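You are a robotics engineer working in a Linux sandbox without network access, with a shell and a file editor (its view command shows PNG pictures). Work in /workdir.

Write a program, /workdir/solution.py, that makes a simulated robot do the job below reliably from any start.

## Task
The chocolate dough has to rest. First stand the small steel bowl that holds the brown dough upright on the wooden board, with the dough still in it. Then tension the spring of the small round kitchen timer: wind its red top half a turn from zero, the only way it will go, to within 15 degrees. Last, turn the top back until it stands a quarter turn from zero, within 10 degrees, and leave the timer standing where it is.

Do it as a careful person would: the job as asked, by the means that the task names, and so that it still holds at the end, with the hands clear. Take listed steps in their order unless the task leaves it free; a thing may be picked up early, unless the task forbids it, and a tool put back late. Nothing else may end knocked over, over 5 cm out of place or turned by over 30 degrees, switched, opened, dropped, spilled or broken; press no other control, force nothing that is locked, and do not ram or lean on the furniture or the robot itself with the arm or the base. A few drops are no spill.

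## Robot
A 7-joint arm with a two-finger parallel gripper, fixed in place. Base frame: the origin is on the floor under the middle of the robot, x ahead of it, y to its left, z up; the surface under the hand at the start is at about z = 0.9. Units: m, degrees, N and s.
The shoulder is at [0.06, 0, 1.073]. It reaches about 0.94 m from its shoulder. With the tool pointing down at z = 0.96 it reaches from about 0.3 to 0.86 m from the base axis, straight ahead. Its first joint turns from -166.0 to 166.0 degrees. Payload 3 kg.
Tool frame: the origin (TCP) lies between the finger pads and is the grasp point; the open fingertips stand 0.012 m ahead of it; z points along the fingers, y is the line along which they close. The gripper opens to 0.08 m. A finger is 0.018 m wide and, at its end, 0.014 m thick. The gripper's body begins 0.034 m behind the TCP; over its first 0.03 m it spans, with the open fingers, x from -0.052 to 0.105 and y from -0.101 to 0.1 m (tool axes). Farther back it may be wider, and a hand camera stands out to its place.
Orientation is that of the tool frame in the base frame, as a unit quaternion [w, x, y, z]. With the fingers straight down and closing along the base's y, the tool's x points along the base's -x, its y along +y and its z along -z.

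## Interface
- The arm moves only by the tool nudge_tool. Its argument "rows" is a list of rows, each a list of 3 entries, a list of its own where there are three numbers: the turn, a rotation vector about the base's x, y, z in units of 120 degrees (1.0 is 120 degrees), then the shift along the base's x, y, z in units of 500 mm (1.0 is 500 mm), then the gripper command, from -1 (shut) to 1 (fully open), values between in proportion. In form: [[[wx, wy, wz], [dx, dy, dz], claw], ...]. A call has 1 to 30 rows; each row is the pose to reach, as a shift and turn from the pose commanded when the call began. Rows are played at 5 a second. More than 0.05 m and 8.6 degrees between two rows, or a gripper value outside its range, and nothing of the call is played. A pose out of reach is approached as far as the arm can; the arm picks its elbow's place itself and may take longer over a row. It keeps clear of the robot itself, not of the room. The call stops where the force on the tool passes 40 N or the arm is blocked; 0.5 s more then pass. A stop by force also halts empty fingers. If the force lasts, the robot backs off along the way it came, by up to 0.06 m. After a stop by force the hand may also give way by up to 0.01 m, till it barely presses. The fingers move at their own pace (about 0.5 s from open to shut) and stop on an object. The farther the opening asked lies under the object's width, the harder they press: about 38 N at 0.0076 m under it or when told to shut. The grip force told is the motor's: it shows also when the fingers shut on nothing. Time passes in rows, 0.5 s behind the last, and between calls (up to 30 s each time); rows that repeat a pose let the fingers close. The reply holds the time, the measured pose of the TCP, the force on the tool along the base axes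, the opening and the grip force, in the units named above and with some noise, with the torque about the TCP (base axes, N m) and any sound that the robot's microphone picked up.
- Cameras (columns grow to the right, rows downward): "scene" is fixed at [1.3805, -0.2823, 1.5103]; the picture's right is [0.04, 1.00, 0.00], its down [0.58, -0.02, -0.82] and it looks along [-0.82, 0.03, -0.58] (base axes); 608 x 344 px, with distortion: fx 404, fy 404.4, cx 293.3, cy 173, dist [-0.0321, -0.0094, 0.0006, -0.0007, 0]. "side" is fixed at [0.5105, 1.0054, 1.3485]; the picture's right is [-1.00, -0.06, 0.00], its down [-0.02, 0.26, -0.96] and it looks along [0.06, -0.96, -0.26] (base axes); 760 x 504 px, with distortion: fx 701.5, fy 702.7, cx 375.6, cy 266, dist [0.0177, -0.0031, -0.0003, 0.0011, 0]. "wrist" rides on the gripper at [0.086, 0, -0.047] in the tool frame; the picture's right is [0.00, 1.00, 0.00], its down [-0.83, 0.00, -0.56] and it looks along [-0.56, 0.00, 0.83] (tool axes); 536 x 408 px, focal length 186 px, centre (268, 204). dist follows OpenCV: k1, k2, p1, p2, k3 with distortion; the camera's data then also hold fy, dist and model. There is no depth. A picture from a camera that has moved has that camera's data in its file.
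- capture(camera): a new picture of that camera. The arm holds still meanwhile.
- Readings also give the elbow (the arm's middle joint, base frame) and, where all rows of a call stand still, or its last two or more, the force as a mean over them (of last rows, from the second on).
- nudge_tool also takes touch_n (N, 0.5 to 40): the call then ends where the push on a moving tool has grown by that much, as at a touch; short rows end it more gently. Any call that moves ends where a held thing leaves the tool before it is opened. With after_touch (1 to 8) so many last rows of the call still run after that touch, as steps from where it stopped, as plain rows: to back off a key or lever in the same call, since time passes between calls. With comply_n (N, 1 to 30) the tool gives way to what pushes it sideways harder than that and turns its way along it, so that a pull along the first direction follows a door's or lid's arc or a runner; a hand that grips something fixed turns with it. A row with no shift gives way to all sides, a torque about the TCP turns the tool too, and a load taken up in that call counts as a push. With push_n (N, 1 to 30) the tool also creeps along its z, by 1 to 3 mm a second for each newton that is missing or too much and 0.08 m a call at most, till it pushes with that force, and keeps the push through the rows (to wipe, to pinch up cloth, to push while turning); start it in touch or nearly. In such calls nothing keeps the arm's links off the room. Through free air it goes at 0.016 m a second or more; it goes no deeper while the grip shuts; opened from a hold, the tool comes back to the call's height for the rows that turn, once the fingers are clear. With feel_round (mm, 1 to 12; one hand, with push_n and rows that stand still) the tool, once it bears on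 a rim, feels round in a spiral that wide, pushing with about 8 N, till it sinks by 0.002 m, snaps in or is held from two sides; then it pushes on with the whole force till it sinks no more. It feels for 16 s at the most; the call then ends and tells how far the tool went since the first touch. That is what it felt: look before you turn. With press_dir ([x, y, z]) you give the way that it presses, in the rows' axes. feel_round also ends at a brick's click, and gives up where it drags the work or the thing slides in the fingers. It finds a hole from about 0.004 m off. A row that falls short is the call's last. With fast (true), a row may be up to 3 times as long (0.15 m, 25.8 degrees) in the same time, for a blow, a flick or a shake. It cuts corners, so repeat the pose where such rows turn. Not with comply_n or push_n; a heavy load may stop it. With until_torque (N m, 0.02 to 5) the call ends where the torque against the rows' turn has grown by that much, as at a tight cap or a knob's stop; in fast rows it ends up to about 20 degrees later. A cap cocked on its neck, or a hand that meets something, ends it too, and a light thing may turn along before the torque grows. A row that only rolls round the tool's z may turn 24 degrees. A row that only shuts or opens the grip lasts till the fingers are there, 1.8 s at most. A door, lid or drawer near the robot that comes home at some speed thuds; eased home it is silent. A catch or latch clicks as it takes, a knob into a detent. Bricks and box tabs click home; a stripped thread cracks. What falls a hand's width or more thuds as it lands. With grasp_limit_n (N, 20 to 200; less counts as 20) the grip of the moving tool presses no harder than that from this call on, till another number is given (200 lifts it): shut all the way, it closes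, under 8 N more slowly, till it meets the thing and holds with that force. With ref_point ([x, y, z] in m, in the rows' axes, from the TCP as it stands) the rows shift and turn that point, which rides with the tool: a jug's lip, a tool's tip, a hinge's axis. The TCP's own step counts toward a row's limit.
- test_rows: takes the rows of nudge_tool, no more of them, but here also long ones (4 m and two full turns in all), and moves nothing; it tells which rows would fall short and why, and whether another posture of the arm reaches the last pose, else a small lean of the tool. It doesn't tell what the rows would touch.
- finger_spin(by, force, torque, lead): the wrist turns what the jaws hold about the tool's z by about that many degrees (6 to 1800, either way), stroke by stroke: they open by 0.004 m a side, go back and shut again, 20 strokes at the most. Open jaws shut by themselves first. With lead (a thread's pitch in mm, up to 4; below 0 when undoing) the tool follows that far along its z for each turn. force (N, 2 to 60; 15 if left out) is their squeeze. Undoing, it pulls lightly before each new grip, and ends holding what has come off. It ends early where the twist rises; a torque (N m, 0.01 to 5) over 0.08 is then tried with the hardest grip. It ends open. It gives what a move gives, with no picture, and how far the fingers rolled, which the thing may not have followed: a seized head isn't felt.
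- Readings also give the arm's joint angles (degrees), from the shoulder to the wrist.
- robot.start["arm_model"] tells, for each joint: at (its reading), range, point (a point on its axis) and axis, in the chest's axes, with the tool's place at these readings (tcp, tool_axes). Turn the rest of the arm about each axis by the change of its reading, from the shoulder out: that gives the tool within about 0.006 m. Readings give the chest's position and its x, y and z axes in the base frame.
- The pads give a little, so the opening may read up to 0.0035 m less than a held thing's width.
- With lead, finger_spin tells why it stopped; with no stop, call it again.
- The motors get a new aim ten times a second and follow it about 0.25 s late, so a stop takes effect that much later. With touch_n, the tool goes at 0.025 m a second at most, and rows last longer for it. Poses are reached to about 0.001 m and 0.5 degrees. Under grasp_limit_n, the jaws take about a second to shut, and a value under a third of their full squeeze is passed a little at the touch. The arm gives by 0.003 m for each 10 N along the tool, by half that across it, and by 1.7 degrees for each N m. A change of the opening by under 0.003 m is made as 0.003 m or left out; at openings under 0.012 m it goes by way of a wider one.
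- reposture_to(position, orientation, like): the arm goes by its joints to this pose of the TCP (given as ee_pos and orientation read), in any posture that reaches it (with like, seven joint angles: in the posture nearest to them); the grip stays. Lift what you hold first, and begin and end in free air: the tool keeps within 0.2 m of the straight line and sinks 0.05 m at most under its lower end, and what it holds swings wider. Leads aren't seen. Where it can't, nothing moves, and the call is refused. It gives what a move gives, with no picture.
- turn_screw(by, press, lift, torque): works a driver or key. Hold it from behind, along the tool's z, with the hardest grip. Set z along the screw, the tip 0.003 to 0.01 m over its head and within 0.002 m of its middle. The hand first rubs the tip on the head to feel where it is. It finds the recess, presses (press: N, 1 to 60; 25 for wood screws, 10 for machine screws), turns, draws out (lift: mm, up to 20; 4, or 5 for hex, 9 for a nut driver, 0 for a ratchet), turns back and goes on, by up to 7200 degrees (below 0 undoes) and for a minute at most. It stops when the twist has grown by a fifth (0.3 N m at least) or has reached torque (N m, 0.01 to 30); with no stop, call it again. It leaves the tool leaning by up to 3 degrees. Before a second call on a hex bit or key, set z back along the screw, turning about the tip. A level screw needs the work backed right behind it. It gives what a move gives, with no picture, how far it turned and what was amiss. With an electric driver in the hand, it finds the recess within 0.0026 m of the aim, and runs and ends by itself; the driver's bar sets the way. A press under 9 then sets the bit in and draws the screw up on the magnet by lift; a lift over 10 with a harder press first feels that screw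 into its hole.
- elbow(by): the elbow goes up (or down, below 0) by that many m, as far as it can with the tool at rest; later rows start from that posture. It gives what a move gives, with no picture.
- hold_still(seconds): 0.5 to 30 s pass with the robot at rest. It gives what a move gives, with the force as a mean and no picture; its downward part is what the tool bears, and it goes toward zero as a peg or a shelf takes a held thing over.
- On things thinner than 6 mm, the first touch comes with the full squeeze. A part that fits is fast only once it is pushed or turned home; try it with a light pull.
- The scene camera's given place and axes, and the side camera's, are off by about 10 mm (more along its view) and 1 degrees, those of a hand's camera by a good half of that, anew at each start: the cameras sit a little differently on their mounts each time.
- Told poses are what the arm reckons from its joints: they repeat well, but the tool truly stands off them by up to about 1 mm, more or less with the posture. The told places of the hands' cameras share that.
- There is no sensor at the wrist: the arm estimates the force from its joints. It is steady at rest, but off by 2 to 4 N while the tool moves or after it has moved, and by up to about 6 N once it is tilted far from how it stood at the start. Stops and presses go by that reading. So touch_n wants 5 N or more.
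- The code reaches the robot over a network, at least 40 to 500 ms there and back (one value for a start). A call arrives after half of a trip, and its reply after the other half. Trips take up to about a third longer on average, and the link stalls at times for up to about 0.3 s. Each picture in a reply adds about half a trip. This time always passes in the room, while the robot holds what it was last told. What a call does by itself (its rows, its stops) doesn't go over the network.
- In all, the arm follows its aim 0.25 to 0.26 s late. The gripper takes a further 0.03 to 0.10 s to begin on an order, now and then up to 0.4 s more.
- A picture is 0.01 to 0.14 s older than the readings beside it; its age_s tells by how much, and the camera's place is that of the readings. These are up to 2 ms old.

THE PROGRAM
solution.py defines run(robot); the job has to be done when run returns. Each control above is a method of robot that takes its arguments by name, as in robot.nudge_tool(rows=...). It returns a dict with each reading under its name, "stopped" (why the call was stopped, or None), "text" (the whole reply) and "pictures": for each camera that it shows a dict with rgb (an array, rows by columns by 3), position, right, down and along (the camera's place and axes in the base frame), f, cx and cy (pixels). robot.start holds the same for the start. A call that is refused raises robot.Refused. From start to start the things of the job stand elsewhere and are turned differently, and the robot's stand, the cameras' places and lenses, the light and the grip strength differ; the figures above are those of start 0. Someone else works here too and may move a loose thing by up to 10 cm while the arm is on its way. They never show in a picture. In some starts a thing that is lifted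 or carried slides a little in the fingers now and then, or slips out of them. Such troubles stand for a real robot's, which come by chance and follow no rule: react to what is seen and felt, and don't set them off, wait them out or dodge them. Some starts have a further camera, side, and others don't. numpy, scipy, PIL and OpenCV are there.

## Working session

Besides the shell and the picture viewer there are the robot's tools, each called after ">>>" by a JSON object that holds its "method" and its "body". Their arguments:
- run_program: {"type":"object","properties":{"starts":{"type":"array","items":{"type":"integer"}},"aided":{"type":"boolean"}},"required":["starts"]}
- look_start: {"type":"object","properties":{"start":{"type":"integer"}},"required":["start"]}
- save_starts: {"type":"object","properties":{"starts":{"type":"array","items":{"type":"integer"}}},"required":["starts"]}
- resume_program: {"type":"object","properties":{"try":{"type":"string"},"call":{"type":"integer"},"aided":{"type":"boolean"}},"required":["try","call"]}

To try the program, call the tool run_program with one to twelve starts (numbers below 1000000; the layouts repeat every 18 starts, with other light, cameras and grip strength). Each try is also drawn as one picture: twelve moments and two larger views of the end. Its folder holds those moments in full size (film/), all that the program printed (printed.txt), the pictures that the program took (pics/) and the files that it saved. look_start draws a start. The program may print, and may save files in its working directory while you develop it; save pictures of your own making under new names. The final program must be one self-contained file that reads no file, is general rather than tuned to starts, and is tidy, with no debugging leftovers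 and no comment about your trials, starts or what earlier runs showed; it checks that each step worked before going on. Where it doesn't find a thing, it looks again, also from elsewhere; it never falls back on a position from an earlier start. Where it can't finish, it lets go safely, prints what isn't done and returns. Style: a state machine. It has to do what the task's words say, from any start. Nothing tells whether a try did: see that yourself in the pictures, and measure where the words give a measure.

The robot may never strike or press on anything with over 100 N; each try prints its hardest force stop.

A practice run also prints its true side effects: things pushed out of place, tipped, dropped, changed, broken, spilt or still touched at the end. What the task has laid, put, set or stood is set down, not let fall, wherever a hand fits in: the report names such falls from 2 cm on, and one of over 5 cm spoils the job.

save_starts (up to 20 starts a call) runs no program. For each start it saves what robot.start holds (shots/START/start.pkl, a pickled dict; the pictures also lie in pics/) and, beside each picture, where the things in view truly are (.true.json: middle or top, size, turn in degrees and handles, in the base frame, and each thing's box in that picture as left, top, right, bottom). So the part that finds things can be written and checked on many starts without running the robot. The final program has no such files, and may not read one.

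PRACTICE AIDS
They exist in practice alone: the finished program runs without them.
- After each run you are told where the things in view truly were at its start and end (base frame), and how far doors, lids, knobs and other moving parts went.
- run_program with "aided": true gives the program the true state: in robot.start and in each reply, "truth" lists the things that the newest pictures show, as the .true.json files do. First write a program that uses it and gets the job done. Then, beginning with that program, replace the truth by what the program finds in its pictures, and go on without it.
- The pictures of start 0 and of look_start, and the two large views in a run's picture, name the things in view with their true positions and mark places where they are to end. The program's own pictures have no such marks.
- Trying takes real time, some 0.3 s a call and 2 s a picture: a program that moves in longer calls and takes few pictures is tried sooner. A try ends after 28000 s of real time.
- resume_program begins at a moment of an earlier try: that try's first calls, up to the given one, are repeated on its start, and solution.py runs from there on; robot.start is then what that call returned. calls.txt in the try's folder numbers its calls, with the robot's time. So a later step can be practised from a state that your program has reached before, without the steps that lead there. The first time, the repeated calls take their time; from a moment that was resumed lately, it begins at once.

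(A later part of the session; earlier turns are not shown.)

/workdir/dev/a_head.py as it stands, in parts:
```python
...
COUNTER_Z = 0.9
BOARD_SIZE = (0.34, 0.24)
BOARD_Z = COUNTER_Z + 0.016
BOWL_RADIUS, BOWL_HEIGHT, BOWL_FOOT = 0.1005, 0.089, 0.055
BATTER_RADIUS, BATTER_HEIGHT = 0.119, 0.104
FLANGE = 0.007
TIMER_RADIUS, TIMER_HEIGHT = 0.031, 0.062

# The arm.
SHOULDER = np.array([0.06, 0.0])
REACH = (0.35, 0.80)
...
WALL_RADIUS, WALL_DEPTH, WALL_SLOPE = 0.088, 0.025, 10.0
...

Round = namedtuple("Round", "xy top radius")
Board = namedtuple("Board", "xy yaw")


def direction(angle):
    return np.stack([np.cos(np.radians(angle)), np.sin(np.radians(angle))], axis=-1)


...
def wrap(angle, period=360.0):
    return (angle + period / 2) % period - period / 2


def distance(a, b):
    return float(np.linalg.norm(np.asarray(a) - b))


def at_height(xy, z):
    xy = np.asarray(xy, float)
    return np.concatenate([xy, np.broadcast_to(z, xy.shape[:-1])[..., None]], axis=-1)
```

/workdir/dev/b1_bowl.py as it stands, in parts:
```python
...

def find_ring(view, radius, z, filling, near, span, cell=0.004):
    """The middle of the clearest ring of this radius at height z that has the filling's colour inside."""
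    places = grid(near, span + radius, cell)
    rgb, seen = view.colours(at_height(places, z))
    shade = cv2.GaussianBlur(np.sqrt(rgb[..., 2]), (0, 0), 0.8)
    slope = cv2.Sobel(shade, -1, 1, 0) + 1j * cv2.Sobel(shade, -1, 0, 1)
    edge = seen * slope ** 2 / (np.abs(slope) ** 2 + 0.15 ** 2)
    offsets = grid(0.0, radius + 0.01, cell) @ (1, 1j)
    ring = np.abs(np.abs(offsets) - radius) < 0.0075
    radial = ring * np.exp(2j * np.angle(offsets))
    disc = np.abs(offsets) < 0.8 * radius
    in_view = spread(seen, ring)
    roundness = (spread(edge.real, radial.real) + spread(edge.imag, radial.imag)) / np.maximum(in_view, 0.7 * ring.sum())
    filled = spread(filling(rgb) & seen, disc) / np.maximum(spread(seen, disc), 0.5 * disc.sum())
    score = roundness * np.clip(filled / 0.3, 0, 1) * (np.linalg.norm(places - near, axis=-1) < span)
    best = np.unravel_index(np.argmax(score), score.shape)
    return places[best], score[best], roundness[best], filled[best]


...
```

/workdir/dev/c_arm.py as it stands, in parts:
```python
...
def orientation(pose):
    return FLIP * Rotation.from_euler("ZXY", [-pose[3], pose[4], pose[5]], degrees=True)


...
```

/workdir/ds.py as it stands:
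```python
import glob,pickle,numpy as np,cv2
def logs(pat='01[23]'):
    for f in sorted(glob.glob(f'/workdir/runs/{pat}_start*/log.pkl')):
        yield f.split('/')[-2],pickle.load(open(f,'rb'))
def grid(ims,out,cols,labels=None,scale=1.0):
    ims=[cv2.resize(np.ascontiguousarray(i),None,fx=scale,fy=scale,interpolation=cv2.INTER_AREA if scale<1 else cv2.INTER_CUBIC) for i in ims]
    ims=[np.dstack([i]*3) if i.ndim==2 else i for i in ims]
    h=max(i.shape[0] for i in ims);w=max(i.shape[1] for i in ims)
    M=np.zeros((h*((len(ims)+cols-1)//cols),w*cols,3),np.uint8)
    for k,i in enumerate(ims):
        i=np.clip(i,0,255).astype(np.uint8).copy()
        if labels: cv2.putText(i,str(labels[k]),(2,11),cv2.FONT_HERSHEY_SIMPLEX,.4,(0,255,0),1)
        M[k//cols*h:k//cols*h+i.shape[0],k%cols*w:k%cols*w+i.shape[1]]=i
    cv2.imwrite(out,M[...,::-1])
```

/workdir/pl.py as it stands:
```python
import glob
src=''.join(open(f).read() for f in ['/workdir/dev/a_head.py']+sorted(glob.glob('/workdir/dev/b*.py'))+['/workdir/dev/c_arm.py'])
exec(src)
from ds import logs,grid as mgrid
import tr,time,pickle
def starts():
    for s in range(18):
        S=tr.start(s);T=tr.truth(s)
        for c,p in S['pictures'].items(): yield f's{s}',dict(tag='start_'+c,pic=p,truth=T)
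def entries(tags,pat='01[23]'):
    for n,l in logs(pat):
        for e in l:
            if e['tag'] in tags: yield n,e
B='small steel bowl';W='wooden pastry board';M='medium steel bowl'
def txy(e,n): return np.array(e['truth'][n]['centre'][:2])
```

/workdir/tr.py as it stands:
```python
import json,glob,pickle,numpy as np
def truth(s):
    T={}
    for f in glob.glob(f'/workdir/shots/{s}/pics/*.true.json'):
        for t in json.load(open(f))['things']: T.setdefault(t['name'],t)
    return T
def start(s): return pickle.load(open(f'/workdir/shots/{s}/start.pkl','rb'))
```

```bash
cd /workdir && cat > dev/b0_view.py <<'EOF'

# ---------------------------------------------------------------- pictures

def mounted(position, axes, mount):
    """A camera's place and axes, put right by a shift and a turn (radians) along its own axes."""
    return position + mount[:3] @ axes, Rotation.from_rotvec(mount[3:]).as_matrix() @ axes


class View:
    """A picture that can be read at points of the room."""

    def __init__(self, picture, mount=np.zeros(6)):
        self.rgb = np.asarray(picture["rgb"], np.float32) / 255
        self.position, self.axes = mounted(np.array(picture["position"], float), np.array(
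            [picture["right"], picture["down"], picture["along"]], float), mount)
        self.focal = np.array([picture["f"], picture.get("fy", picture["f"])], float)
        self.middle = np.array([picture["cx"], picture["cy"]], float)
        self.distortion = np.array(picture.get("dist", np.zeros(5)), float)

    def pixels(self, points):
        k1, k2, p1, p2, k3 = self.distortion
        local = (points - self.position) @ self.axes.T
        x, y = np.moveaxis(local[..., :2] / np.maximum(local[..., 2:], 0.01), -1, 0)
        rr = x * x + y * y
        swell = 1 + rr * (k1 + rr * (k2 + rr * k3))
        bent = np.stack([x * swell + 2 * p1 * x * y + p2 * (rr + 2 * x * x),
                         y * swell + 2 * p2 * x * y + p1 * (rr + 2 * y * y)], axis=-1)
        off_lens = (local[..., 2] < 0.01) | (np.abs(swell - 1) > 0.2)
        return np.where(off_lens[..., None], -9.0, bent * self.focal + self.middle).astype(np.float32)

    def colours(self, points, covers=()):
        """The colours at a grid of points, and which of them are in the picture and not behind a cover."""
        pixels = self.pixels(points)
        seen = np.all((pixels > 1) & (pixels < np.array(self.rgb.shape[1::-1]) - 2), axis=-1)
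        for cover in covers:
            for depth in (0.0, 0.02, 0.04, 0.06):
                crossing = on_level(self.position, points - self.position, cover.top - depth)
                seen &= np.linalg.norm(crossing - cover.xy, axis=-1) > cover.radius + 0.008 - 8 * depth ** 2
        return cv2.remap(self.rgb, pixels, None, cv2.INTER_LINEAR, borderMode=cv2.BORDER_REPLICATE), seen


def on_level(origin, rays, z):
    """Where rays from an origin cross the height z."""
    return origin[:2] + rays[..., :2] * (z - origin[2]) / rays[..., 2:]


def grid(middle, span, cell):
    steps = np.arange(-round(span / cell), round(span / cell) + 1) * cell
    return middle + np.stack(np.meshgrid(steps, steps), axis=-1)


def spread(image, kernel):
    """For each cell, the sum of the image under the kernel laid on that cell."""
    return cv2.filter2D(image.astype(np.float32), -1, kernel.astype(np.float32), borderType=cv2.BORDER_CONSTANT)


def tinted(rgb, hues, least_saturation, least_value):
    hue, saturation, value = np.moveaxis(cv2.cvtColor(rgb, cv2.COLOR_RGB2HSV), -1, 0)
    return ((hue - hues[0]) % 360 < hues[1] - hues[0]) & (saturation > least_saturation) & (value > least_value)
EOF
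cat > dev/b2_board.py <<'EOF'


# ---------------------------------------------------------------- the board

def board_axes(board):
    return direction(np.array([board.yaw, board.yaw + 90.0]))


def beyond_board(board, xy):
    """How far points lie outside the board's edges (below 0: inside)."""
    return np.max(np.abs((xy - board.xy) @ board_axes(board).T) - np.array(BOARD_SIZE) / 2, axis=-1)


def match_board(view, near, span, covers, cell=0.006):
    """The place and turn of the board that best explain the wood in a picture, and how well they do."""
    places = grid(near, span + 0.24, cell)
    rgb, seen = view.colours(at_height(places, BOARD_Z), covers)
    wood = tinted(rgb, *WOOD) & seen
    dark = (rgb.max(axis=-1) < 0.35) & seen
    away = np.linalg.norm(places - near, axis=-1)
    offsets = grid(0.0, 0.24, cell)
    matches = []
    for yaw in np.arange(0.0, 180.0, 4.0):
        beyond = beyond_board(Board(np.zeros(2), yaw), offsets)
        inside, border = beyond < 0, (beyond > 0.005) & (beyond < 0.03)
        score = (spread(wood, inside - 2.0 * border) - spread(dark, inside)) / inside.sum()
        score = np.where(away < span, score - 0.02 * away / span, -1.0)
        best = np.unravel_index(np.argmax(score), score.shape)
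        matches.append((score[best], Board(places[best], yaw)))
    return max(matches, key=lambda match: match[0])


def board_edge(view, board, covers, search):
    """Points of the wood's edge that the picture shows near the edges of this board."""
    marks, normals = [], []
    for side in range(4):
        outward, along = direction(board.yaw + 90.0 * np.array([side, side + 1]))
        depth, length = np.roll(BOARD_SIZE, side) / 2
        for shift in np.arange(0.015 - length, length - 0.01, 0.01):
            marks.append(board.xy + outward * depth + along * shift)
            normals.append(outward)
    steps = np.arange(-search - 0.006, search + 0.006, 0.0005)
    lines = at_height(np.array(marks)[:, None] + np.array(normals)[:, None] * steps[:, None], BOARD_Z)
    rgb, seen = view.colours(lines, covers)
    warmth = cv2.GaussianBlur(rgb[..., 0] - rgb[..., 2], (0, 0), sigmaX=2.5, sigmaY=0.01)
    drop = (warmth[:, 8:-16] - warmth[:, 16:-8]) * (tinted(rgb, *WOOD) & seen)[:, :-24] * seen[:, 24:]
    drop *= warmth[:, 24:] < 0.5 * warmth[:, :-24]
    found = np.flatnonzero(drop.max(axis=1) > 0.06)
    return lines[found, drop[found].argmax(axis=1) + 12]


def find_board(view, near, span, covers=()):
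    """The board within span of a place, or None."""
    score, board = match_board(view, near, span, covers)
    for search in (0.03, 0.01):
        edge = board_edge(view, board, covers, search)[:, :2]
        if score < 0.1 or len(edge) < 15:
            return None
        fit = least_squares(lambda fit: beyond_board(Board(fit[:2], fit[2]), edge), np.r_[board.xy, board.yaw],
                            loss="cauchy", f_scale=search / 5, x_scale=(1, 1, 300)).x
        board = Board(fit[:2], fit[2])
    return board,score,len(edge)


def fit_mount(views, boards):
    """How the hand's camera sits off its told place, from several views of one board; None if they disagree."""
    sights = [(board_edge(view, board, (), 0.012) - view.position) @ view.axes.T for view, board in zip(views, boards)]

    def misses(fit):
        cameras = [mounted(view.position, view.axes, fit[:6]) for view in views]
        return np.concatenate([beyond_board(Board(fit[6:8], fit[8]), on_level(position, rays @ axes, BOARD_Z))
                               for rays, (position, axes) in zip(sights, cameras)])

    fit = np.r_[np.zeros(6), boards[0].xy, boards[0].yaw]
    for tolerance in (0.01, 0.001):
        fit = least_squares(lambda fit: np.r_[misses(fit), 0.2 * fit[:3], 0.1 * fit[3:6]], fit,
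                            loss="cauchy", f_scale=tolerance, x_scale=np.r_[np.ones(8), 300]).x
    return fit[:6], Board(fit[6:8], fit[8]), np.percentile(np.abs(misses(fit)),[50,80])
EOF
python3 - <<'EOF'
import re
s=open('/workdir/dev/a_head.py').read()
if 'WOOD' not in s:
    s=s.replace("# The arm.\n","""# Their colours: range of hue, least saturation, least value.
WOOD = ((14, 62), 0.3, 0.42)
BROWN = ((8, 30), 0.27, 0.15)
YELLOW = ((32, 64), 0.22, 0.35)
RED = ((-14, 11), 0.45, 0.25)

# The arm.
""")
open('/workdir/dev/a_head.py','w').write(s)
s=open('/workdir/dev/b1_bowl.py').read()
s=s[s.index('def find_ring'):]
s=s.replace('filling(rgb)','tinted(rgb, *filling)')
open('/workdir/dev/b1_bowl.py','w').write('\n\n'+s)
s=open('/workdir/dev/c_arm.py').read()
EOF
cat > t3.py <<'EOF'
from pl import *
import itertools,collections
R=collections.defaultdict(list)
for n,e in itertools.chain(starts(),entries(('start_scene','start_side','start_wrist','over_board','over_bowl','pre','placed2','lifted','carried','carried_scene'))):
    v=View(e['pic']); T=e['truth']
    cov=[Round(txy(e,B),T[B]['centre'][2]+.0445,.1)] if not e['tag'].startswith(('start','over')) else []
    t0=time.time(); r=find_board(v,SHOULDER,.9,cov) if e['tag'].startswith('start') else find_board(v,txy(e,W)+(.05,.05),.15,cov); dt=time.time()-t0
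    if r is None: R[e['tag']].append((9,0,0,0,n)); continue
    b,s,k=r
    R[e['tag']].append((distance(b.xy,txy(e,W)),wrap(b.yaw-T[W]['yaw']-90,180),s,k,n))
    if n=='s0': print(dt)
for k,r in sorted(R.items()):
    good=[x for x in r if x[0]<.05]; bad=[x for x in r if x[0]>=.05]
    print(k,len(good),len(bad),'score',np.percentile([x[2] for x in good],[0,10,50]).round(2) if good else '','n',np.percentile([x[3] for x in good],[0,10,50]), 'err',round(max([x[0] for x in good]+[0]),3),round(max([abs(x[1]) for x in good]+[0]),1),'bad',[(round(x[0],2),round(float(x[2]),2),x[3],x[4][-3:]) for x in bad])
EOF
python3 t3.py
```

```text
1.2138209342956543
1.3679237365722656
1.3788411617279053
carried 13 3 score [0.19 0.22 0.28] n [22.  26.4 31. ] err 0.04 89.9 bad [(0.06, 0.18, 19, 't44'), (0.07, 0.21, 20, 't47'), (0.06, 0.21, 22, 't51')]
carried_scene 16 0 score [0.3  0.31 0.41] n [65.  69.  74.5] err 0.047 1.8 bad []
lifted 8 8 score [0.11 0.12 0.14] n [24.  25.4 30. ] err 0.045 1.5 bad [(9, 0.0, 0, 't20'), (9, 0.0, 0, 't36'), (9, 0.0, 0, 't39'), (9, 0.0, 0, 't43'), (9, 0.0, 0, 't47'), (0.08, 0.11, 26, 't48'), (9, 0.0, 0, 't49'), (0.08, 0.13, 27, 't50')]
over_board 16 0 score [0.74 0.84 0.94] n [107. 108. 108.] err 0.015 1.1 bad []
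over_bowl 10 6 score [0.12 0.12 0.17] n [33.  36.6 38. ] err 0.01 1.3 bad [(9, 0.0, 0, 't37'), (9, 0.0, 0, 't39'), (9, 0.0, 0, 't42'), (9, 0.0, 0, 't43'), (9, 0.0, 0, 't48'), (9, 0.0, 0, 't49')]
placed2 16 0 score [0.14 0.19 0.24] n [54.  59.5 71.5] err 0.013 1.5 bad []
pre 15 1 score [0.14 0.18 0.38] n [30.  33.4 50. ] err 0.033 1.6 bad [(9, 0.0, 0, 't49')]
start_scene 33 1 score [0.75 0.87 0.94] n [ 65.   87.2 108. ] err 0.044 2.4 bad [(0.06, 0.97, 108, 't48')]
start_side 33 1 score [0.73 0.87 0.93] n [51.  78.6 93. ] err 0.044 1.7 bad [(0.15, 0.68, 15, 't49')]
start_wrist 26 8 score [0.32 0.63 0.91] n [ 39.  64. 100.] err 0.031 1.0 bad [(0.5, 0.44, 21, 's8'), (9, 0.0, 0, 's14'), (9, 0.0, 0, 's15'), (9, 0.0, 0, 's16'), (0.08, 0.11, 23, 't42'), (0.66, 0.25, 21, 't43'), (9, 0.0, 0, 't48'), (9, 0.0, 0, 't50')]
```

```bash
cd /workdir && cat > dev/b1_bowl.py <<'EOF'


# ---------------------------------------------------------------- the bowls

def match_ring(view, kind, near, span, cell=0.004):
    """The middle of the clearest ring of a bowl's size with its filling's colour inside, and how clear it is."""
    radius = kind.radius - FLANGE_MIDDLE
    places = grid(near, span + radius, cell)
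    rgb, seen = view.colours(at_height(places, kind.top))
    shade = cv2.GaussianBlur(np.sqrt(rgb[..., 2]), (0, 0), 0.8)
    slope = cv2.Sobel(shade, -1, 1, 0) + 1j * cv2.Sobel(shade, -1, 0, 1)
    edge = seen * slope ** 2 / (np.abs(slope) ** 2 + 0.15 ** 2)
    offsets = grid(0.0, radius + 0.01, cell) @ (1, 1j)
    ring, disc = np.abs(np.abs(offsets) - radius) < 0.0075, np.abs(offsets) < 0.8 * radius
    radial = ring * np.exp(2j * np.angle(offsets))
    roundness = spread(edge.real, radial.real) + spread(edge.imag, radial.imag)
    roundness /= np.maximum(spread(seen, ring), 0.7 * ring.sum())
    filled = spread(tinted(rgb, *kind.filling) & seen, disc) / np.maximum(spread(seen, disc), 0.5 * disc.sum())
    score = roundness * np.clip(filled / 0.3, 0, 1) * (np.linalg.norm(places - near, axis=-1) < span)
    best = np.unravel_index(np.argmax(score), score.shape)
    return score[best], places[best]


def fit_rim(view, guess, firmness, searches=(0.02, 0.012, 0.007, 0.004)):
    """Fits a rim to the steel-grey ridge in a picture; gives it with the share of the rim that fits.

    firmness tells how strongly the place, the height and the slope are held to the guess.
    """
    around = direction(np.arange(0.0, 360.0, 3.0)) * (guess.radius - FLANGE_MIDDLE)
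    first = np.r_[guess.xy, guess.top, guess.slope]
    width = 14

    def circle(fit):
        return at_height(fit[:2] + around, fit[2] - 0.002 + around @ fit[3:])

    fit = first
    for search in searches:
        points = circle(fit)
        across = np.cross(points - view.position, np.roll(points, 1, axis=0) - np.roll(points, -1, axis=0))
        across /= np.linalg.norm(across, axis=1, keepdims=True)
        steps = np.arange(-round(search / 0.0005) - width, round(search / 0.0005) + width + 1) * 0.0005
        rgb, seen = view.colours(points[:, None] + across[:, None] * steps[:, None])
        shade = cv2.GaussianBlur(np.sqrt(rgb[..., 2]), (0, 0), sigmaX=width / 4, sigmaY=0.01)
        left, middle, right = shade[:, :-2 * width], shade[:, width:-width], shade[:, 2 * width:]
        ridge = (middle - (left + right) / 2 - np.abs(left - right) / 4) * (seen[:, :-2 * width] & seen[:, 2 * width:])
        found = ridge.max(axis=1) > 0.03
        marks = points + across * steps[ridge.argmax(axis=1) + width, None]

        def misses(fit):
            return np.sum((circle(fit) - marks) * across, axis=1)[found]

        fit = least_squares(lambda fit: np.r_[misses(fit), np.repeat(firmness, (2, 1, 2)) * (fit - first)], fit,
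                            loss="cauchy", f_scale=search / 5, x_scale=(1, 1, 1, 10, 10)).x
    return Round(fit[:2], fit[2], guess.radius, fit[3:]), np.sum(np.abs(misses(fit)) < 0.0015) / len(around)
EOF
python3 - <<'EOF'
s=open('/workdir/dev/a_head.py').read()
s=s.replace('FLANGE = 0.007','FLANGE_MIDDLE = 0.005')
s=s.replace('Round = namedtuple("Round", "xy top radius")','Round = namedtuple("Round", "xy top radius slope", defaults=[np.zeros(2)])\nKind = namedtuple("Kind", "radius top filling")')
s=s.replace('''Board = namedtuple("Board", "xy yaw")
''','''Board = namedtuple("Board", "xy yaw")

DOUGH_BOWL = Kind(BOWL_RADIUS, COUNTER_Z + BOWL_HEIGHT + 0.01, BROWN)
BATTER_BOWL = Kind(BATTER_RADIUS, COUNTER_Z + BATTER_HEIGHT, YELLOW)
''')
open('/workdir/dev/a_head.py','w').write(s)
EOF
cat > t4.py <<'EOF'
from pl import *
import itertools,collections
np.set_printoptions(suppress=True,linewidth=200)
R=collections.defaultdict(list); mounts={}
for n,l in logs():
    E={e['tag']:e for e in l}
    b=find_board(View(E['over_board']['pic']),txy(E['over_board'],W),.1)[0]
    tags=['over_board','over_bowl','pre','at']
    vs=[View(E[t]['pic']) for t in tags]
    bs=[b]+[ (lambda r:r[0] if r else b)(find_board(v,b.xy,.02)) for v in vs[1:]]
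    m,b2,q=fit_mount(vs,bs); mounts[n]=m
    print(n,(m[:3]*1000).round(1),np.degrees(m[3:]).round(2),((b2.xy-txy(E['pre'],W))*1000).round(1),(q*1000).round(2))
    for t in ('over_board','over_bowl','pre','placed','placed2'):
        e=E[t]; v=View(e['pic'],m); T=e['truth']
        s,p=match_ring(v,DOUGH_BOWL,txy(e,B),.15)
        f,q=fit_rim(v,Round(p,DOUGH_BOWL.top,BOWL_RADIUS),(.01,.02,.01)); z=T[B]['centre'][2]+.0445
        R[t].append([*(f.xy-txy(e,B))*1000,(f.top-z)*1000,*np.degrees(f.slope),q*100,int(n[-2:])])
pickle.dump(mounts,open('/tmp/mounts.pkl','wb'))
for k,r in R.items(): print(k); print(np.array(r).T.round(0).astype(int))
EOF
python3 t4.py
```

```text
012_start20 [ 1.4  1.4 -8.7] [-0.18 -0.25  0.36] [-0.4 -0.6] [0.19 0.42]
012_start36 [ 2.7  1.6 -5.7] [0.1  0.64 0.31] [-0.4 -3.3] [0.27 0.68]
012_start37 [ 2.9  3.1 -3.3] [ 0.93 -0.15  0.54] [0.5 0.3] [0.18 0.39]
012_start39 [-2.3  3.8  5.3] [ 0.21  0.2  -0.03] [1.7 1.2] [0.35 0.54]
012_start40 [ 0.9 -0.2 -8.4] [-0.08  0.02 -0.84] [1.1 0.3] [0.55 1.03]
012_start41 [-0.8  2.4 -8.4] [-0.5   0.11  0.98] [ 0.6 -4.2] [0.42 0.88]
012_start42 [-2.3 -0.5 -0.5] [ 0.16 -1.06  1.05] [ 2.4 -4.6] [0.22 0.47]
012_start43 [-8.4 -7.2 -1.3] [-0.14 -0.96  0.37] [ 6.9 -4.2] [0.25 0.55]
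012_start44 [-2.7  5.6 -5.7] [-0.47 -0.    0.1 ] [ 0.7 -0.9] [0.18 0.47]
013_start45 [-3.  -4.1 10.9] [-0.29  0.15  0.49] [ 0.6 -2. ] [0.15 0.35]
013_start47 [ 4.2  8.4 -3.5] [ 0.14 -0.74  0.66] [ 4.1 -0.4] [0.28 0.65]
013_start48 [ 6.5  2.3 -5.2] [-0.26  0.17  0.31] [1.1 1.8] [0.37 0.66]
013_start49 [-6.3 -0.5 -3.4] [ 0.43 -1.07  0.94] [-10.6   7.6] [0.3  0.54]
013_start50 [0.8 3.  0.9] [-0.37 -0.76 -0.2 ] [ 0.2 -1.5] [0.23 0.5 ]
013_start51 [ -0.7   2.9 -10. ] [-0.65  0.12  0.33] [-0.7 -0.5] [0.22 0.51]
013_start53 [ 3.5 -0.1 -2.9] [-0.15  0.22 -0.41] [-0.8  1. ] [0.13 0.42]
over_board
[[ -7 -12  -2 -11   0  -7  -3  -8  -1  -9  -3  -1 -18   1  -4  -4]
 [  2  -1  -8 -11  -4  -7  -2   0  -6  -7  -1 -10  18  -9 -10 -11]
 [  5   9   6  11   2   7   2   7   4   7   2   6   3   6   8   9]
 [ -1  -1   0  -1   1   0   0   0   0   0   0   1  -1   0   0   0]
 [  0  -1   0  -1   0  -1   0   0  -1  -1   0  -1   1  -1  -1  -1]
 [ 86  92  95  68  96  88  67  93  77  88  76  92  92  89  93  92]
 [ 20  36  37  39  40  41  42  43  44  45  47  48  49  50  51  53]]
over_bowl
[[ -3  -5  -1  -2   0  -4  -5  -1   0  -3   0   0 -13   1  -3  -1]
 [  1  -1  -3  -2  -4  -4  -7  -8  -4  -4  -2  -2   9  -6  -5  -3]
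 [  3   4   3   4   3   5   4   4   4   3   3   3   2   4   6   4]
 [  0   0   0   0   0   0   0   0   0   0   0   0   0   1   0   0]
 [  0   0   0   0   0  -1   0   0   0  -1  -1   0   0   0  -1   0]
 [ 92  91  92  91  90  89  91  91  91  88  90  89  92  90  90  87]
 [ 20  36  37  39  40  41  42  43  44  45  47  48  49  50  51  53]]
pre
[[-3 -3  0 -2  0 -3  3  6  1 -1 -3 -1 -5  0  0  0]
 [ 1 -2 -1 -3 -2 -3 -2  2 -2 -4  0 -3 -8 -5 -2 -1]
 [ 2  2  1  1  1  5  2  2  3  1  1  2  0  4  3  2]
 [ 0 -1  0  0  0  0 -1  0  0  0  0  0 -2  0  0  0]
 [ 0  0 -1  0  0  0  0  0  0  0  0  0  0  0  0  0]
 [87 85 84 88 87 88 90 85 91 82 91 87 85 88 86 86]
 [20 36 37 39 40 41 42 43 44 45 47 48 49 50 51 53]]
placed
[[-2 -3 -1 -3  2 -3  1  7  2 -1 -3 -2 -9  3  0  0]
 [-2 -2 -1  0 -2 -3 -4  0 -2 -5 -1 -2 -2 -3 -1 -2]
 [ 3  2  1  1  0  4  3  2  3  1  1  1  0  3  3  2]
 [ 0  0  0  0  0  1  0  0  0  0  0  0 -1  0  0  0]
 [ 0  0  0  0  0  0  0  0  0  0  0  0  0  0  0  0]
 [92 88 85 91 85 90 88 84 91 78 88 88 90 76 89 90]
 [20 36 37 39 40 41 42 43 44 45 47 48 49 50 51 53]]
placed2
[[  0  -2   0  -2   1   1   4   9   2   0   0   0 -12   2   0   1]
 [  0  -2   0  -1  -1  -3  -4   0  -1  -4   0   0  -4  -2   0  -1]
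 [  5   5   4   4   3   7   4   4   6   5   3   4   4   5   6   5]
 [ -1  -1   1   1   1   1   0   1   1   1   1   1  -1   1   1   1]
 [ -2  -2  -1  -1  -1  -2  -1  -1  -1  -2  -1   0  -1  -1  -1  -1]
 [ 99 100 100  99 100 100 100  97  99  99  99 100  98 100 100  99]
 [ 20  36  37  39  40  41  42  43  44  45  47  48  49  50  51  53]]
```

```bash
cd /workdir && sed -i 's/FLANGE_MIDDLE = 0.005/FLANGE_MIDDLE = 0.004/' dev/a_head.py && cat > t5.py <<'EOF'
from pl import *
import itertools,collections
np.set_printoptions(suppress=True,linewidth=200)
R=collections.defaultdict(list); mounts=pickle.load(open('/tmp/mounts.pkl','rb')); ims=[];lab=[]
for n,l in logs():
    E={e['tag']:e for e in l}; m=mounts[n]
    for t in ('at','shut','lifted','carried','down'):
        e=E[t]; v=View(e['pic'],m); T=e['truth']; p=e['pose']; u=direction(p[3]-270)
        g=Round(p[:2]+WALL_RADIUS*u,p[2]+WALL_DEPTH,BOWL_RADIUS)
        f,q=fit_rim(v,g,(.3,.02,.01)); z=T[B]['centre'][2]+.0445
        R[t].append([(f.xy-g.xy)@u*1000,(f.top-z)*1000,(z-g.top)*1000,np.degrees(f.slope@u),np.degrees(f.slope@(-u[1],u[0])),T[B]['tilt'],q*100,e['reply']['opening']*1e4,int(n[-2:])])
        if t=='carried':
            im=e['pic']['rgb'].copy(); a=direction(np.arange(0,360,3.))*.0965
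            for uv in v.pixels(at_height(f.xy+a,f.top-.002+a@f.slope)): cv2.circle(im,tuple(int(x) for x in np.clip(uv,-99,999)),2,(0,255,0),-1)
            ims.append(im);lab.append(n)
for k,r in R.items(): print(k); print(np.array(r).T.round(0).astype(int))
mgrid(ims,'/tmp/m.png',4,lab,.6)
EOF
python3 t5.py
```

```text
at
[[  1  -1   2  -2   1  -2   5   4   8   0  -2   4   0  -2  -1   1]
 [  0   0   0  -2  -3   3 -10  -6   1   0  -8  -7  -3   1   2  -7]
 [ -4  -4  -4  -5  -4  -4  -5  -5  -5   1   1   0   1   1   0   0]
 [  0   0   0   0   0   1  -5  -6   0   0  -5  -3   0   0   0  -3]
 [  0   0  -1   1   1  -1   2   2   0   1  -2  -3   0   0  -1  -4]
 [  0   0   0   0   0   0   0   0   0   0   0   0   0   0   0   0]
 [ 34  34  32  39  38  39  42  29  37  18  38  33  27  25  37  29]
 [559 559 560 562 560 560 559 560 561 560 560 562 559 560 560 559]
 [ 20  36  37  39  40  41  42  43  44  45  47  48  49  50  51  53]]
shut
[[ -1   0   0  -8  -1  -3   5  -2  -1  -9   0   2  -2  -2 -16 -15]
 [  0  -1  -1 -20  -1   3 -25  23   1 -15   0 -18  -3  19  -2  15]
 [ -4  -3  -4  -4  -4  -4  -4  -4  -5   1   1   0   1   1   1   1]
 [  1   1   1   2   1   1   4   6   0   3   1   1   0   6   4   8]
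 [  0   1   0  13   0  -1  14  -9   0  -1  -1  12   1  -6   0  -8]
 [  1   1   1   1   1   1   1   1   1   1   1   1   1   1   1   1]
 [ 42  35  41  32  35  39  27  24  34  24  25  31  28  24  27  22]
 [ 37  29  29  32  38  32  33  41  33  42  42  32  29  43  28  38]
 [ 20  36  37  39  40  41  42  43  44  45  47  48  49  50  51  53]]
lifted
[[ -2   0   1  -9  -2  -3 -21   3  -1  11  -3  -1   1   3 -16  -2]
 [  2  -1  -1 -23   0   2 -14  -5   0 -22  -5   0  -2 -22   2   0]
 [ -2  -3  -5  -5   0  -5  -3   1  -4   6   6   2  -7   6   1   3]
 [  2   1   0   4   4   1   5   0   1   7  -1   3  -5   7  -3   2]
 [  0   2   1  15   0   0   8  -4   1   3  -3   0  -1  15  -6   1]
 [  2   1   0   1   3   1   1   4   1   4   4   2   4   4   1   2]
 [ 52  36  36  23  35  47  29  28  38  32  32  32  52  25  31  31]
 [ 76  29  35  32  39  36  34  42  36  47  42  36 100  48  28  43]
 [ 20  36  37  39  40  41  42  43  44  45  47  48  49  50  51  53]]
carried
[[ -2   1 -12 -14  -1  -3 -14  -7  -2 -12  -2  -4  20  -6 -13  -6]
 [  2   0   9  10 -11   3   0   3   1 -21   1   4  -3   0  13   4]
 [ -3 -20  -6  -5  -1  -7  -4   1  -4   6   3   1  -9   6   1   2]
 [  2  -3  -3   2   0   0   3   1   0   7   4   0   7   2   5   2]
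 [  0   1  -3  -6   6  -4  -1  -8   0   1  -2  -1   1   2 -13  -3]
 [  2   2   1   1   3   3   1   4   1   4   4   2   6   4   2   3]
 [ 56  50  33  32  27  48  30  28  42  34  35  38  32  29  25  28]
 [ 76  36  38  32  39  40  34  42  36  49  42  36 106  50  28  38]
 [ 20  36  37  39  40  41  42  43  44  45  47  48  49  50  51  53]]
down
[[ -4   1   0  -2  -1  -4   3  -9  -1 -18  -1  -4  -2  -4 -16  -1]
 [  2  -1   2   3   1   3   2   2   2 -28   0   5   0   1   7   2]
 [ -5 -15  -4  -4  -4  -3  -4  -3  -5   1   0   0   4   2   2   0]
 [  1   0   1   1   1   2   1   2   0   9   2   0   3   0   6   1]
 [  1   1  -1  -1   0  -3   0  -1   0   0  -1  -1  -1   1 -13  -1]
 [  1   0   1   1   1   3   1   2   1   1   2   1   3   1   2   2]
 [ 32  44  32  35  38  45  34  24  39  34  33  32  34  34  21  34]
 [ 37  31  29  32  38  30  33  41  33  42  39  36  32  44  28  32]
 [ 20  36  37  39  40  41  42  43  44  45  47  48  49  50  51  53]]
```

View /tmp/m.png

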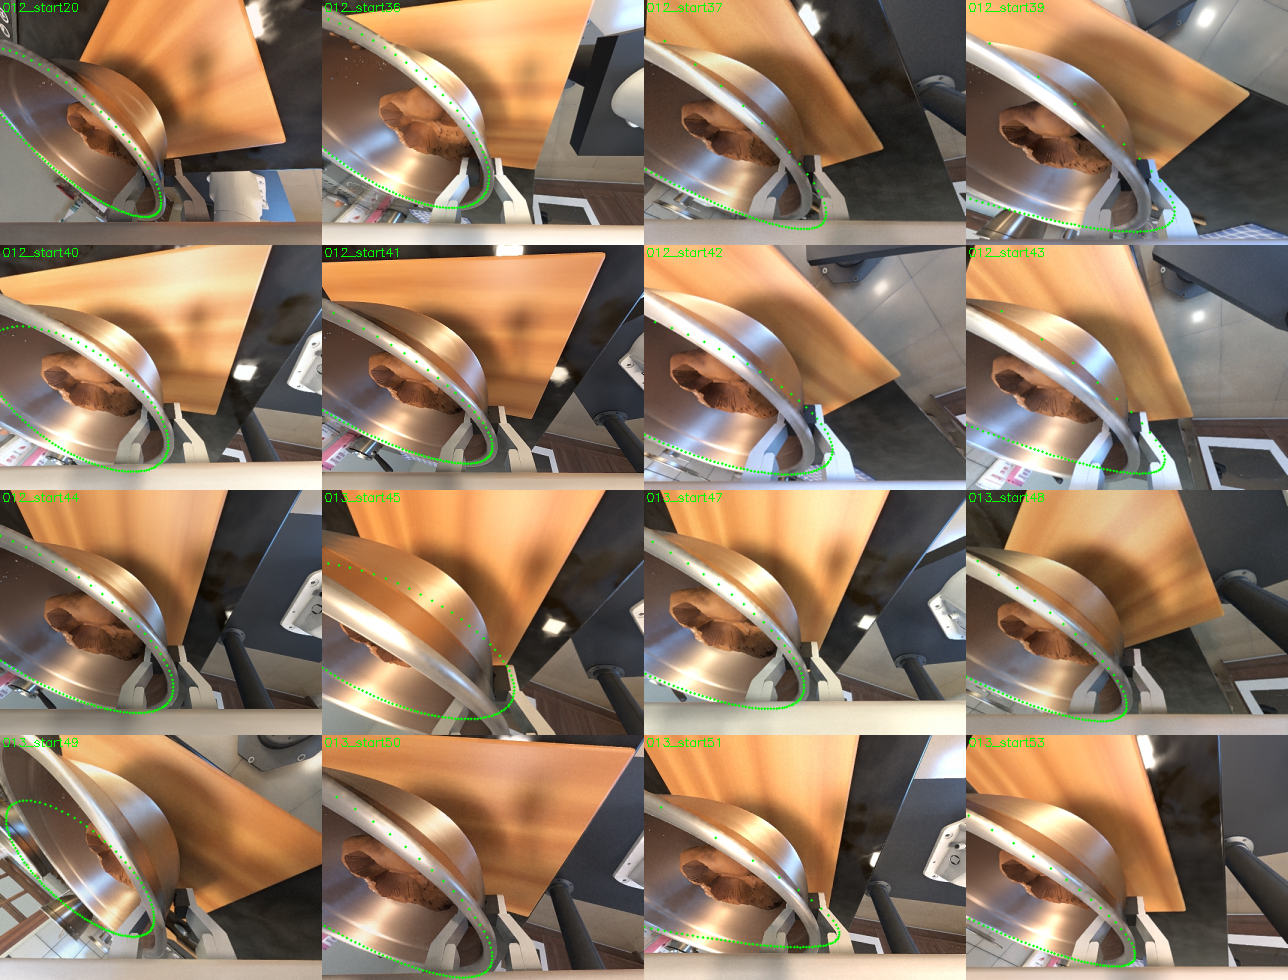

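```bash
cd /workdir && cat > dev/b1_held.py <<'EOF'


def fit_held(view, pose):
    """The rim of the bowl whose wall the hand holds, found among the ways in which it can hang."""
    ahead = direction(pose[3] - 270.0)
    depth, reach, tilt = (axis.reshape(-1, 1) for axis in np.meshgrid(
        np.arange(-0.004, 0.036, 0.0015), WALL_RADIUS + np.arange(-0.004, 0.007, 0.002), np.radians(np.arange(-14, 9))))
    middles = at_height(pose[:2] + ahead * (reach - depth * tilt), (pose[2] + depth + reach * tilt)[:, 0])
    around = direction(pose[3] + np.arange(0.0, 360.0, 5.0)) * (BOWL_RADIUS - FLANGE_MIDDLE)
    points = middles[:, None] + at_height(around + 0 * tilt[..., None], tilt * (around @ ahead) - 0.002)
    across = np.cross(points - view.position, np.roll(points, 1, axis=1) - np.roll(points, -1, axis=1))
    across /= np.linalg.norm(across, axis=-1, keepdims=True)
    shades, seen = zip(*(view.colours(points + step * across) for step in (-0.0055, -0.002, 0.0, 0.002, 0.0055)))
    left, *middle, right = np.sqrt(np.array(shades)[..., 2])
    ridge = np.mean(middle, axis=0) - (left + right) / 2 - np.abs(left - right) / 4
    score = np.mean(np.clip(ridge, -0.05, 0.1) * np.all(seen, axis=0), axis=1)
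    best = np.argmax(score)
    return Round(middles[best, :2], middles[best, 2], BOWL_RADIUS, ahead * tilt[best]), score[best]
EOF
sed -i 's/f,q=fit_rim(v,g,(.3,.02,.01))/t0=time.time();f,q=fit_held(v,p);q*=10;dt=time.time()-t0/' t5.py; echo "print(dt)" >> t5.py; python3 t5.py
```

```text
at
[[  0   0   2   0   0   0   4   5   8   0   0   4  -2  -2   1   0]
 [  1  -1  -1   0  -2   2   0   1  -6  -1  -1   1  -4   0   2  -1]
 [ -4  -4  -4  -5  -4  -4  -5  -5  -5   1   1   0   1   1   0   0]
 [ -1   0   0   0   0   0   0  -2  -5   1   0   0  -1   0  -1  -1]
 [  0   0   0   0   0   0   0   0   0   0   0   0   0   0   0   0]
 [  0   0   0   0   0   0   0   0   0   0   0   0   0   0   0   0]
 [ 26  31  26  34  28  36  40  25  29  17  25  24  20  20  26  20]
 [559 559 560 562 560 560 559 560 561 560 560 562 559 560 560 559]
 [ 20  36  37  39  40  41  42  43  44  45  47  48  49  50  51  53]]
shut
[[ -2   0   0  -4  -2  -2   2   4  -1   6   2  -2   2  -2  -1  -3]
 [  3  -2   2   2   0   3   9   2   3 -16  -2   2 -18   6   3   2]
 [ -4  -3  -4  -4  -4  -4  -4  -4  -5   1   1   0   1   1   1   1]
 [  0   1   1   0  -1   0   6  -1  -2   3   1   0   0   5  -1  -1]
 [  0   0   0   0   0   0   0   0   0   0   0   0   0   0   0   0]
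 [  1   1   1   1   1   1   1   1   1   1   1   1   1   1   1   1]
 [ 26  29  25  25  30  28  27  23  28  17  21  29  25  23  27  19]
 [ 37  29  29  32  38  32  33  41  33  42  42  32  29  43  28  38]
 [ 20  36  37  39  40  41  42  43  44  45  47  48  49  50  51  53]]
lifted
[[ -1  -1  -1  -4  -1  -2   2   4  -2   5  -2  -2   2  -5  -1  -3]
 [  3  -9   2   4   1   4   3   3   4 -16   1   3  -3   7   5   2]
 [ -2  -3  -5  -5   0  -5  -3   1  -4   6   6   2  -7   6   1   3]
 [  2  -4  -2   0   3  -1   1   4  -1   6   4   1  -4   7   1   1]
 [  0   0   0   0   0   0   0   0   0   0   0   0   0   0   0   0]
 [  2   1   0   1   3   1   1   4   1   4   4   2   4   4   1   2]
 [ 34  29  24  24  29  27  24  25  28  18  23  32  37  19  22  22]
 [ 76  29  35  32  39  36  34  42  36  47  42  36 100  48  28  43]
 [ 20  36  37  39  40  41  42  43  44  45  47  48  49  50  51  53]]
carried
[[ -3   2   1  -2  -1  -1   2   5  -2   2  -1  -2   2  -4  -1  -4]
 [  4  -2   1   1   1   1   0   1   3   0   1   3  -5   3   3 -17]
 [ -3 -20  -6  -5  -1  -7  -4   1  -4   6   3   1  -9   6   1   2]
 [  2  -2  -2   0   2  -2   1   3  -1   5   2   1  -6   4  -1   4]
 [  0   0   0   0   0   0   0   0   0   0   0   0   0   0   0   0]
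 [  2   2   1   1   3   3   1   4   1   4   4   2   6   4   2   3]
 [ 41  46  33  34  32  28  36  28  35  22  26  34  32  25  23  18]
 [ 76  36  38  32  39  40  34  42  36  49  42  36 106  50  28  38]
 [ 20  36  37  39  40  41  42  43  44  45  47  48  49  50  51  53]]
down
[[ -2   2   0  -2  -2  -2   4   6  -2   1  -2  -2  -5  -2  -2   0]
 [  6  -1   1   2   2   3   2   1   4   0   1   3  -5   2   4   1]
 [ -5 -15  -4  -4  -4  -3  -4  -3  -5   1   0   0   4   2   2   0]
 [  1   1   0   1   0   0   1   1  -1   2   0   0   3   1   0   0]
 [  0   0   0   0   0   0   0   0   0   0   0   0   0   0   0   0]
 [  1   0   1   1   1   3   1   2   1   1   2   1   3   1   2   2]
 [ 31  47  27  33  37  29  35  34  34  21  28  33  26  29  23  21]
 [ 37  31  29  32  38  30  33  41  33  42  39  36  32  44  28  32]
 [ 20  36  37  39  40  41  42  43  44  45  47  48  49  50  51  53]]
0.32906532287597656
```

View /tmp/m.png

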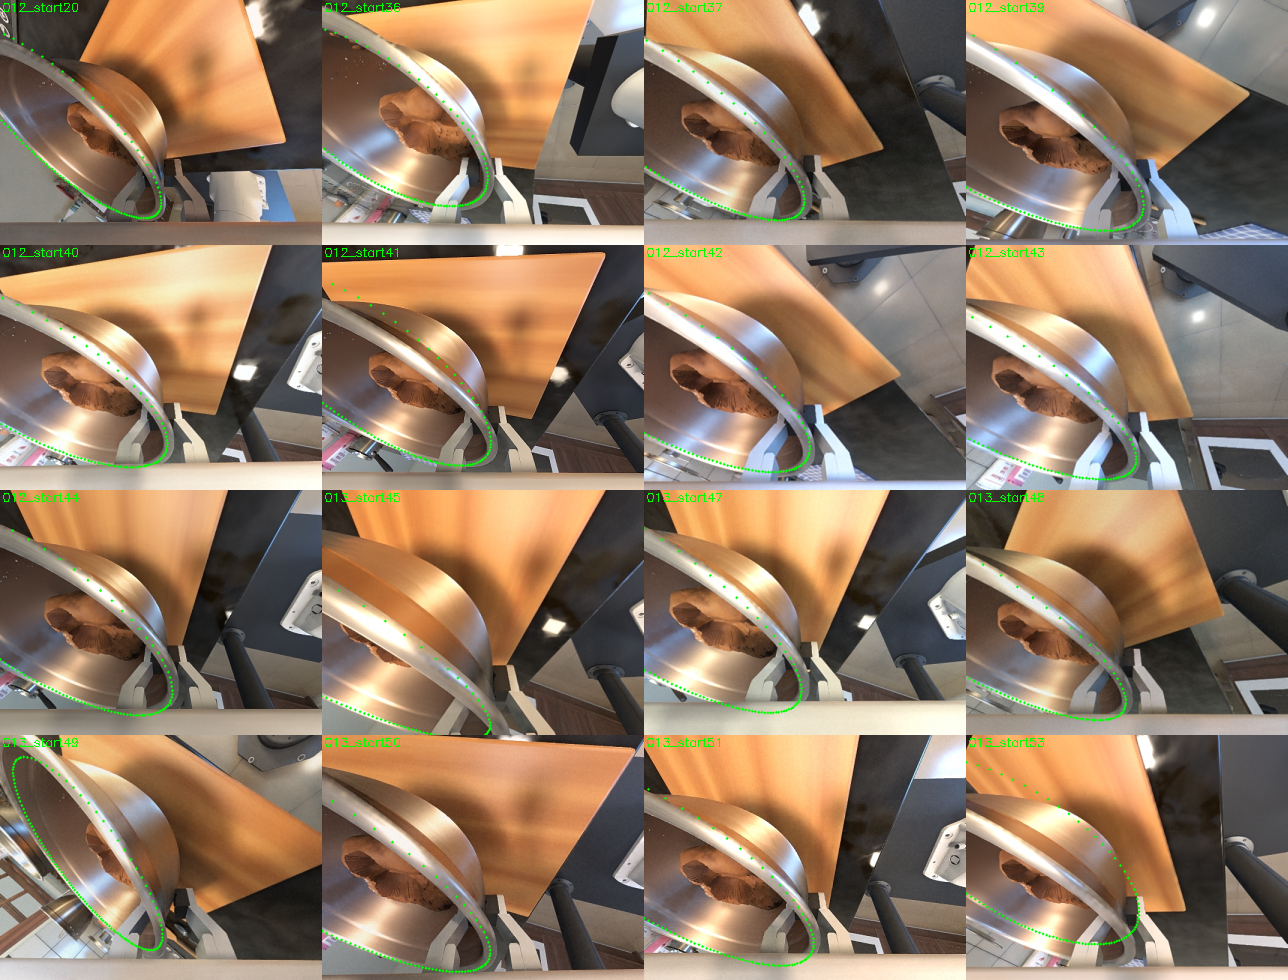

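```bash
cd /workdir && cat > t6.py <<'EOF'
from pl import *
import collections
np.set_printoptions(suppress=True,linewidth=200)
R=collections.defaultdict(list); mounts=pickle.load(open('/tmp/mounts.pkl','rb'))
for n,l in logs():
    E={e['tag']:e for e in l}; m=mounts[n]
    for t in ('shut','lifted','carried','down'):
        e=E[t]; view=View(e['pic'],m); T=e['truth']; pose=e['pose']; z=T[B]['centre'][2]+.0445
        ahead = direction(pose[3] - 270.0)
        depth, reach, tilt = (axis.reshape(-1, 1) for axis in np.meshgrid(
            np.arange(-0.004, 0.036, 0.0015), WALL_RADIUS + np.arange(-0.004, 0.007, 0.002), np.radians(np.arange(-14, 9))))
        middles = at_height(pose[:2] + ahead * (reach - depth * tilt), (pose[2] + depth + reach * tilt)[:, 0])
        around = direction(pose[3] + np.arange(0.0, 360.0, 5.0)) * (BOWL_RADIUS - FLANGE_MIDDLE)
        points = middles[:, None] + at_height(around + 0 * tilt[..., None], tilt * (around @ ahead) - 0.002)
        across = np.cross(points - view.position, np.roll(points, 1, axis=1) - np.roll(points, -1, axis=1))
        across /= np.linalg.norm(across, axis=-1, keepdims=True)
        steps=(-.012,-.009,-.006,-.0045,-0.002, 0.0, 0.002,.0045,.006,.009,.012)
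        sh, seen = zip(*(view.colours(points + step * across) for step in steps))
        S=np.sqrt(np.array(sh)[...,2]); seen=np.array(seen); ok=seen[2:-2].all(0)
        near=1/np.linalg.norm(points-view.position,axis=-1)
        mid=S[4:7].mean(0); midmin=S[4:7].min(0)
        V={}
        for nm,(L,Rr) in dict(w6=(S[2],S[-3]),w45=(S[3],S[-4]),wmax=(S[:3].max(0),S[-3:].max(0)),wmean=(S[:3].mean(0),S[-3:].mean(0))).items():
            for mn,Mm in (('mean',mid),('min',midmin)):
              for k in (.25,.5):
                r=np.clip(Mm-(L+Rr)/2-np.abs(L-Rr)*k,-.05,.1)*ok
                V[nm,mn,k,'u']=r.mean(1); V[nm,mn,k,'near']=(r*near).mean(1)
        for k,s in V.items():
            b=np.argmax(s); R[k].append((middles[b,2]-z)*1000)
for k,r in R.items():
    r=np.array(r); print(k,np.sort(r)[[0,1,2,3,32,-3,-2,-1]].round(0))
EOF
python3 t6.py
```

```text
('w6', 'mean', 0.25, 'u') [-18. -18. -17. -16.   2.   6.   6.   7.]
('w6', 'mean', 0.25, 'near') [-13. -13. -12. -11.   2.  14.  18.  19.]
('w6', 'mean', 0.5, 'u') [-20. -15. -13.  -9.   1.   7.  10.  11.]
('w6', 'mean', 0.5, 'near') [-13. -13. -13. -11.   3.  16.  18.  22.]
('w6', 'min', 0.25, 'u') [-18. -14. -11. -11.   6.  14.  15.  17.]
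('w6', 'min', 0.25, 'near') [-19. -13. -13. -13.   9.  17.  17.  21.]
('w6', 'min', 0.5, 'u') [-16. -16. -14. -13.   6.  15.  17.  21.]
('w6', 'min', 0.5, 'near') [-17. -13. -13. -13.   8.  17.  17.  20.]
('w45', 'mean', 0.25, 'u') [-21. -17. -16. -15.   2.   6.   6.  12.]
('w45', 'mean', 0.25, 'near') [-16. -13. -12. -11.   3.  15.  17.  20.]
('w45', 'mean', 0.5, 'u') [-19. -18. -12.  -9.   2.   9.  10.  15.]
('w45', 'mean', 0.5, 'near') [-18. -18. -12. -11.   3.  17.  18.  20.]
('w45', 'min', 0.25, 'u') [-19. -12.  -9.  -8.   8.  16.  18.  20.]
('w45', 'min', 0.25, 'near') [-15. -13. -12. -11.   8.  16.  18.  20.]
('w45', 'min', 0.5, 'u') [-19. -12. -11.  -6.   8.  16.  17.  21.]
('w45', 'min', 0.5, 'near') [-18. -12. -11. -11.   7.  16.  18.  20.]
('wmax', 'mean', 0.25, 'u') [-21. -18. -18. -18.   1.   9.  10.  16.]
('wmax', 'mean', 0.25, 'near') [-19. -16. -12. -11.   3.  15.  16.  19.]
('wmax', 'mean', 0.5, 'u') [-19. -19. -18. -17.   1.  15.  15.  16.]
('wmax', 'mean', 0.5, 'near') [-20. -19. -12. -11.   2.  16.  17.  18.]
('wmax', 'min', 0.25, 'u') [-21. -18. -18. -17.   5.  27.  27.  28.]
('wmax', 'min', 0.25, 'near') [-17. -17. -15. -13.   7.  16.  16.  17.]
('wmax', 'min', 0.5, 'u') [-20. -13. -12. -12.  20.  28.  29.  30.]
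('wmax', 'min', 0.5, 'near') [-22. -14. -13. -12.   9.  17.  19.  21.]
('wmean', 'mean', 0.25, 'u') [-21. -19. -17. -17.   2.   8.   9.  10.]
('wmean', 'mean', 0.25, 'near') [-20. -18.  -6.  -5.   2.  13.  16.  18.]
('wmean', 'mean', 0.5, 'u') [-21. -21. -18. -18.   1.  10.  11.  12.]
('wmean', 'mean', 0.5, 'near') [-21. -20. -14.  -7.   2.  15.  18.  19.]
('wmean', 'min', 0.25, 'u') [-38. -36. -36. -36.   1.  13.  13.  14.]
('wmean', 'min', 0.25, 'near') [-19. -13. -12. -11.   8.  17.  18.  21.]
('wmean', 'min', 0.5, 'u') [-34. -34. -33. -32.   1.  16.  17.  17.]
('wmean', 'min', 0.5, 'near') [-34. -19. -17. -17.   7.  17.  19.  21.]
```

```bash
cd /workdir && cat > t7.py <<'EOF'
from pl import *
import collections
np.set_printoptions(suppress=True,linewidth=200)
R=collections.defaultdict(list); mounts=pickle.load(open('/tmp/mounts.pkl','rb'))
def hung(pose, local, slide, sag):
    turn=Rotation.from_euler('x',-sag,degrees=True)
    return orientation(pose).apply(turn.apply(local)+(0,0,slide))+pose[:3]
for n,l in logs():
    E={e['tag']:e for e in l}; m=mounts[n]
    e0=E['shut']; v0=View(e0['pic'],m); p0=e0['pose']; ahead=direction(p0[3]-270)
    pts=at_height(grid(p0[:2]+ahead*WALL_RADIUS,.055,.0025),p0[2]+WALL_DEPTH-.055)
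    rgb,seen=v0.colours(pts); 
    mask=tinted(rgb,(8,30),.5,.1)&seen
    mask=cv2.dilate(cv2.morphologyEx(mask.astype(np.uint8),cv2.MORPH_OPEN,np.ones((5,5))),np.ones((3,3)))>0
    local=orientation(p0).inv().apply(pts[mask]-p0[:3]); ref=rgb[mask]
    c0=orientation(p0).inv().apply(np.array(e0['truth'][B]['centre'])-p0[:3])
    for t in ('lifted','carried','down'):
        e=E[t]; view=View(e['pic'],m); T=e['truth']; pose=e['pose']
        H=[(s,a) for s in np.arange(-.004,.03,.001) for a in np.arange(-4,22,1.)]
        P=np.array([hung(pose,local,*h) for h in H])
        c,_=view.colours(P)
        cost=np.minimum(np.abs(c/c.mean(axis=(1,2),keepdims=True)-ref/ref.mean()).sum(-1),.8).mean(1)
        b=np.argmin(cost); s,a=H[b]
        cz=hung(pose,c0,s,a)[2]
        R[t].append([(cz-T[B]['centre'][2])*1000,s*1000,a,pose[4]-10-a,T[B]['tilt'],cost[b]*100,np.median(cost)*100,mask.sum(),e['reply']['opening']*1e4,int(n[-2:])])
for k,r in R.items(): print(k); print(np.array(r).T.round(0).astype(int))
EOF
python3 t7.py
```

```text
Traceback (most recent call last):
  File "/workdir/t7.py", line 21, in <module>
    c,_=view.colours(P)
        ~~~~~~~~~~~~^^^
  File "<string>", line 114, in colours
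cv2.error: OpenCV(4.12.0) /io/opencv/modules/imgproc/src/imgwarp.cpp:1703: error: (-215:Assertion failed) !_map1.empty() in function 'remap'
```

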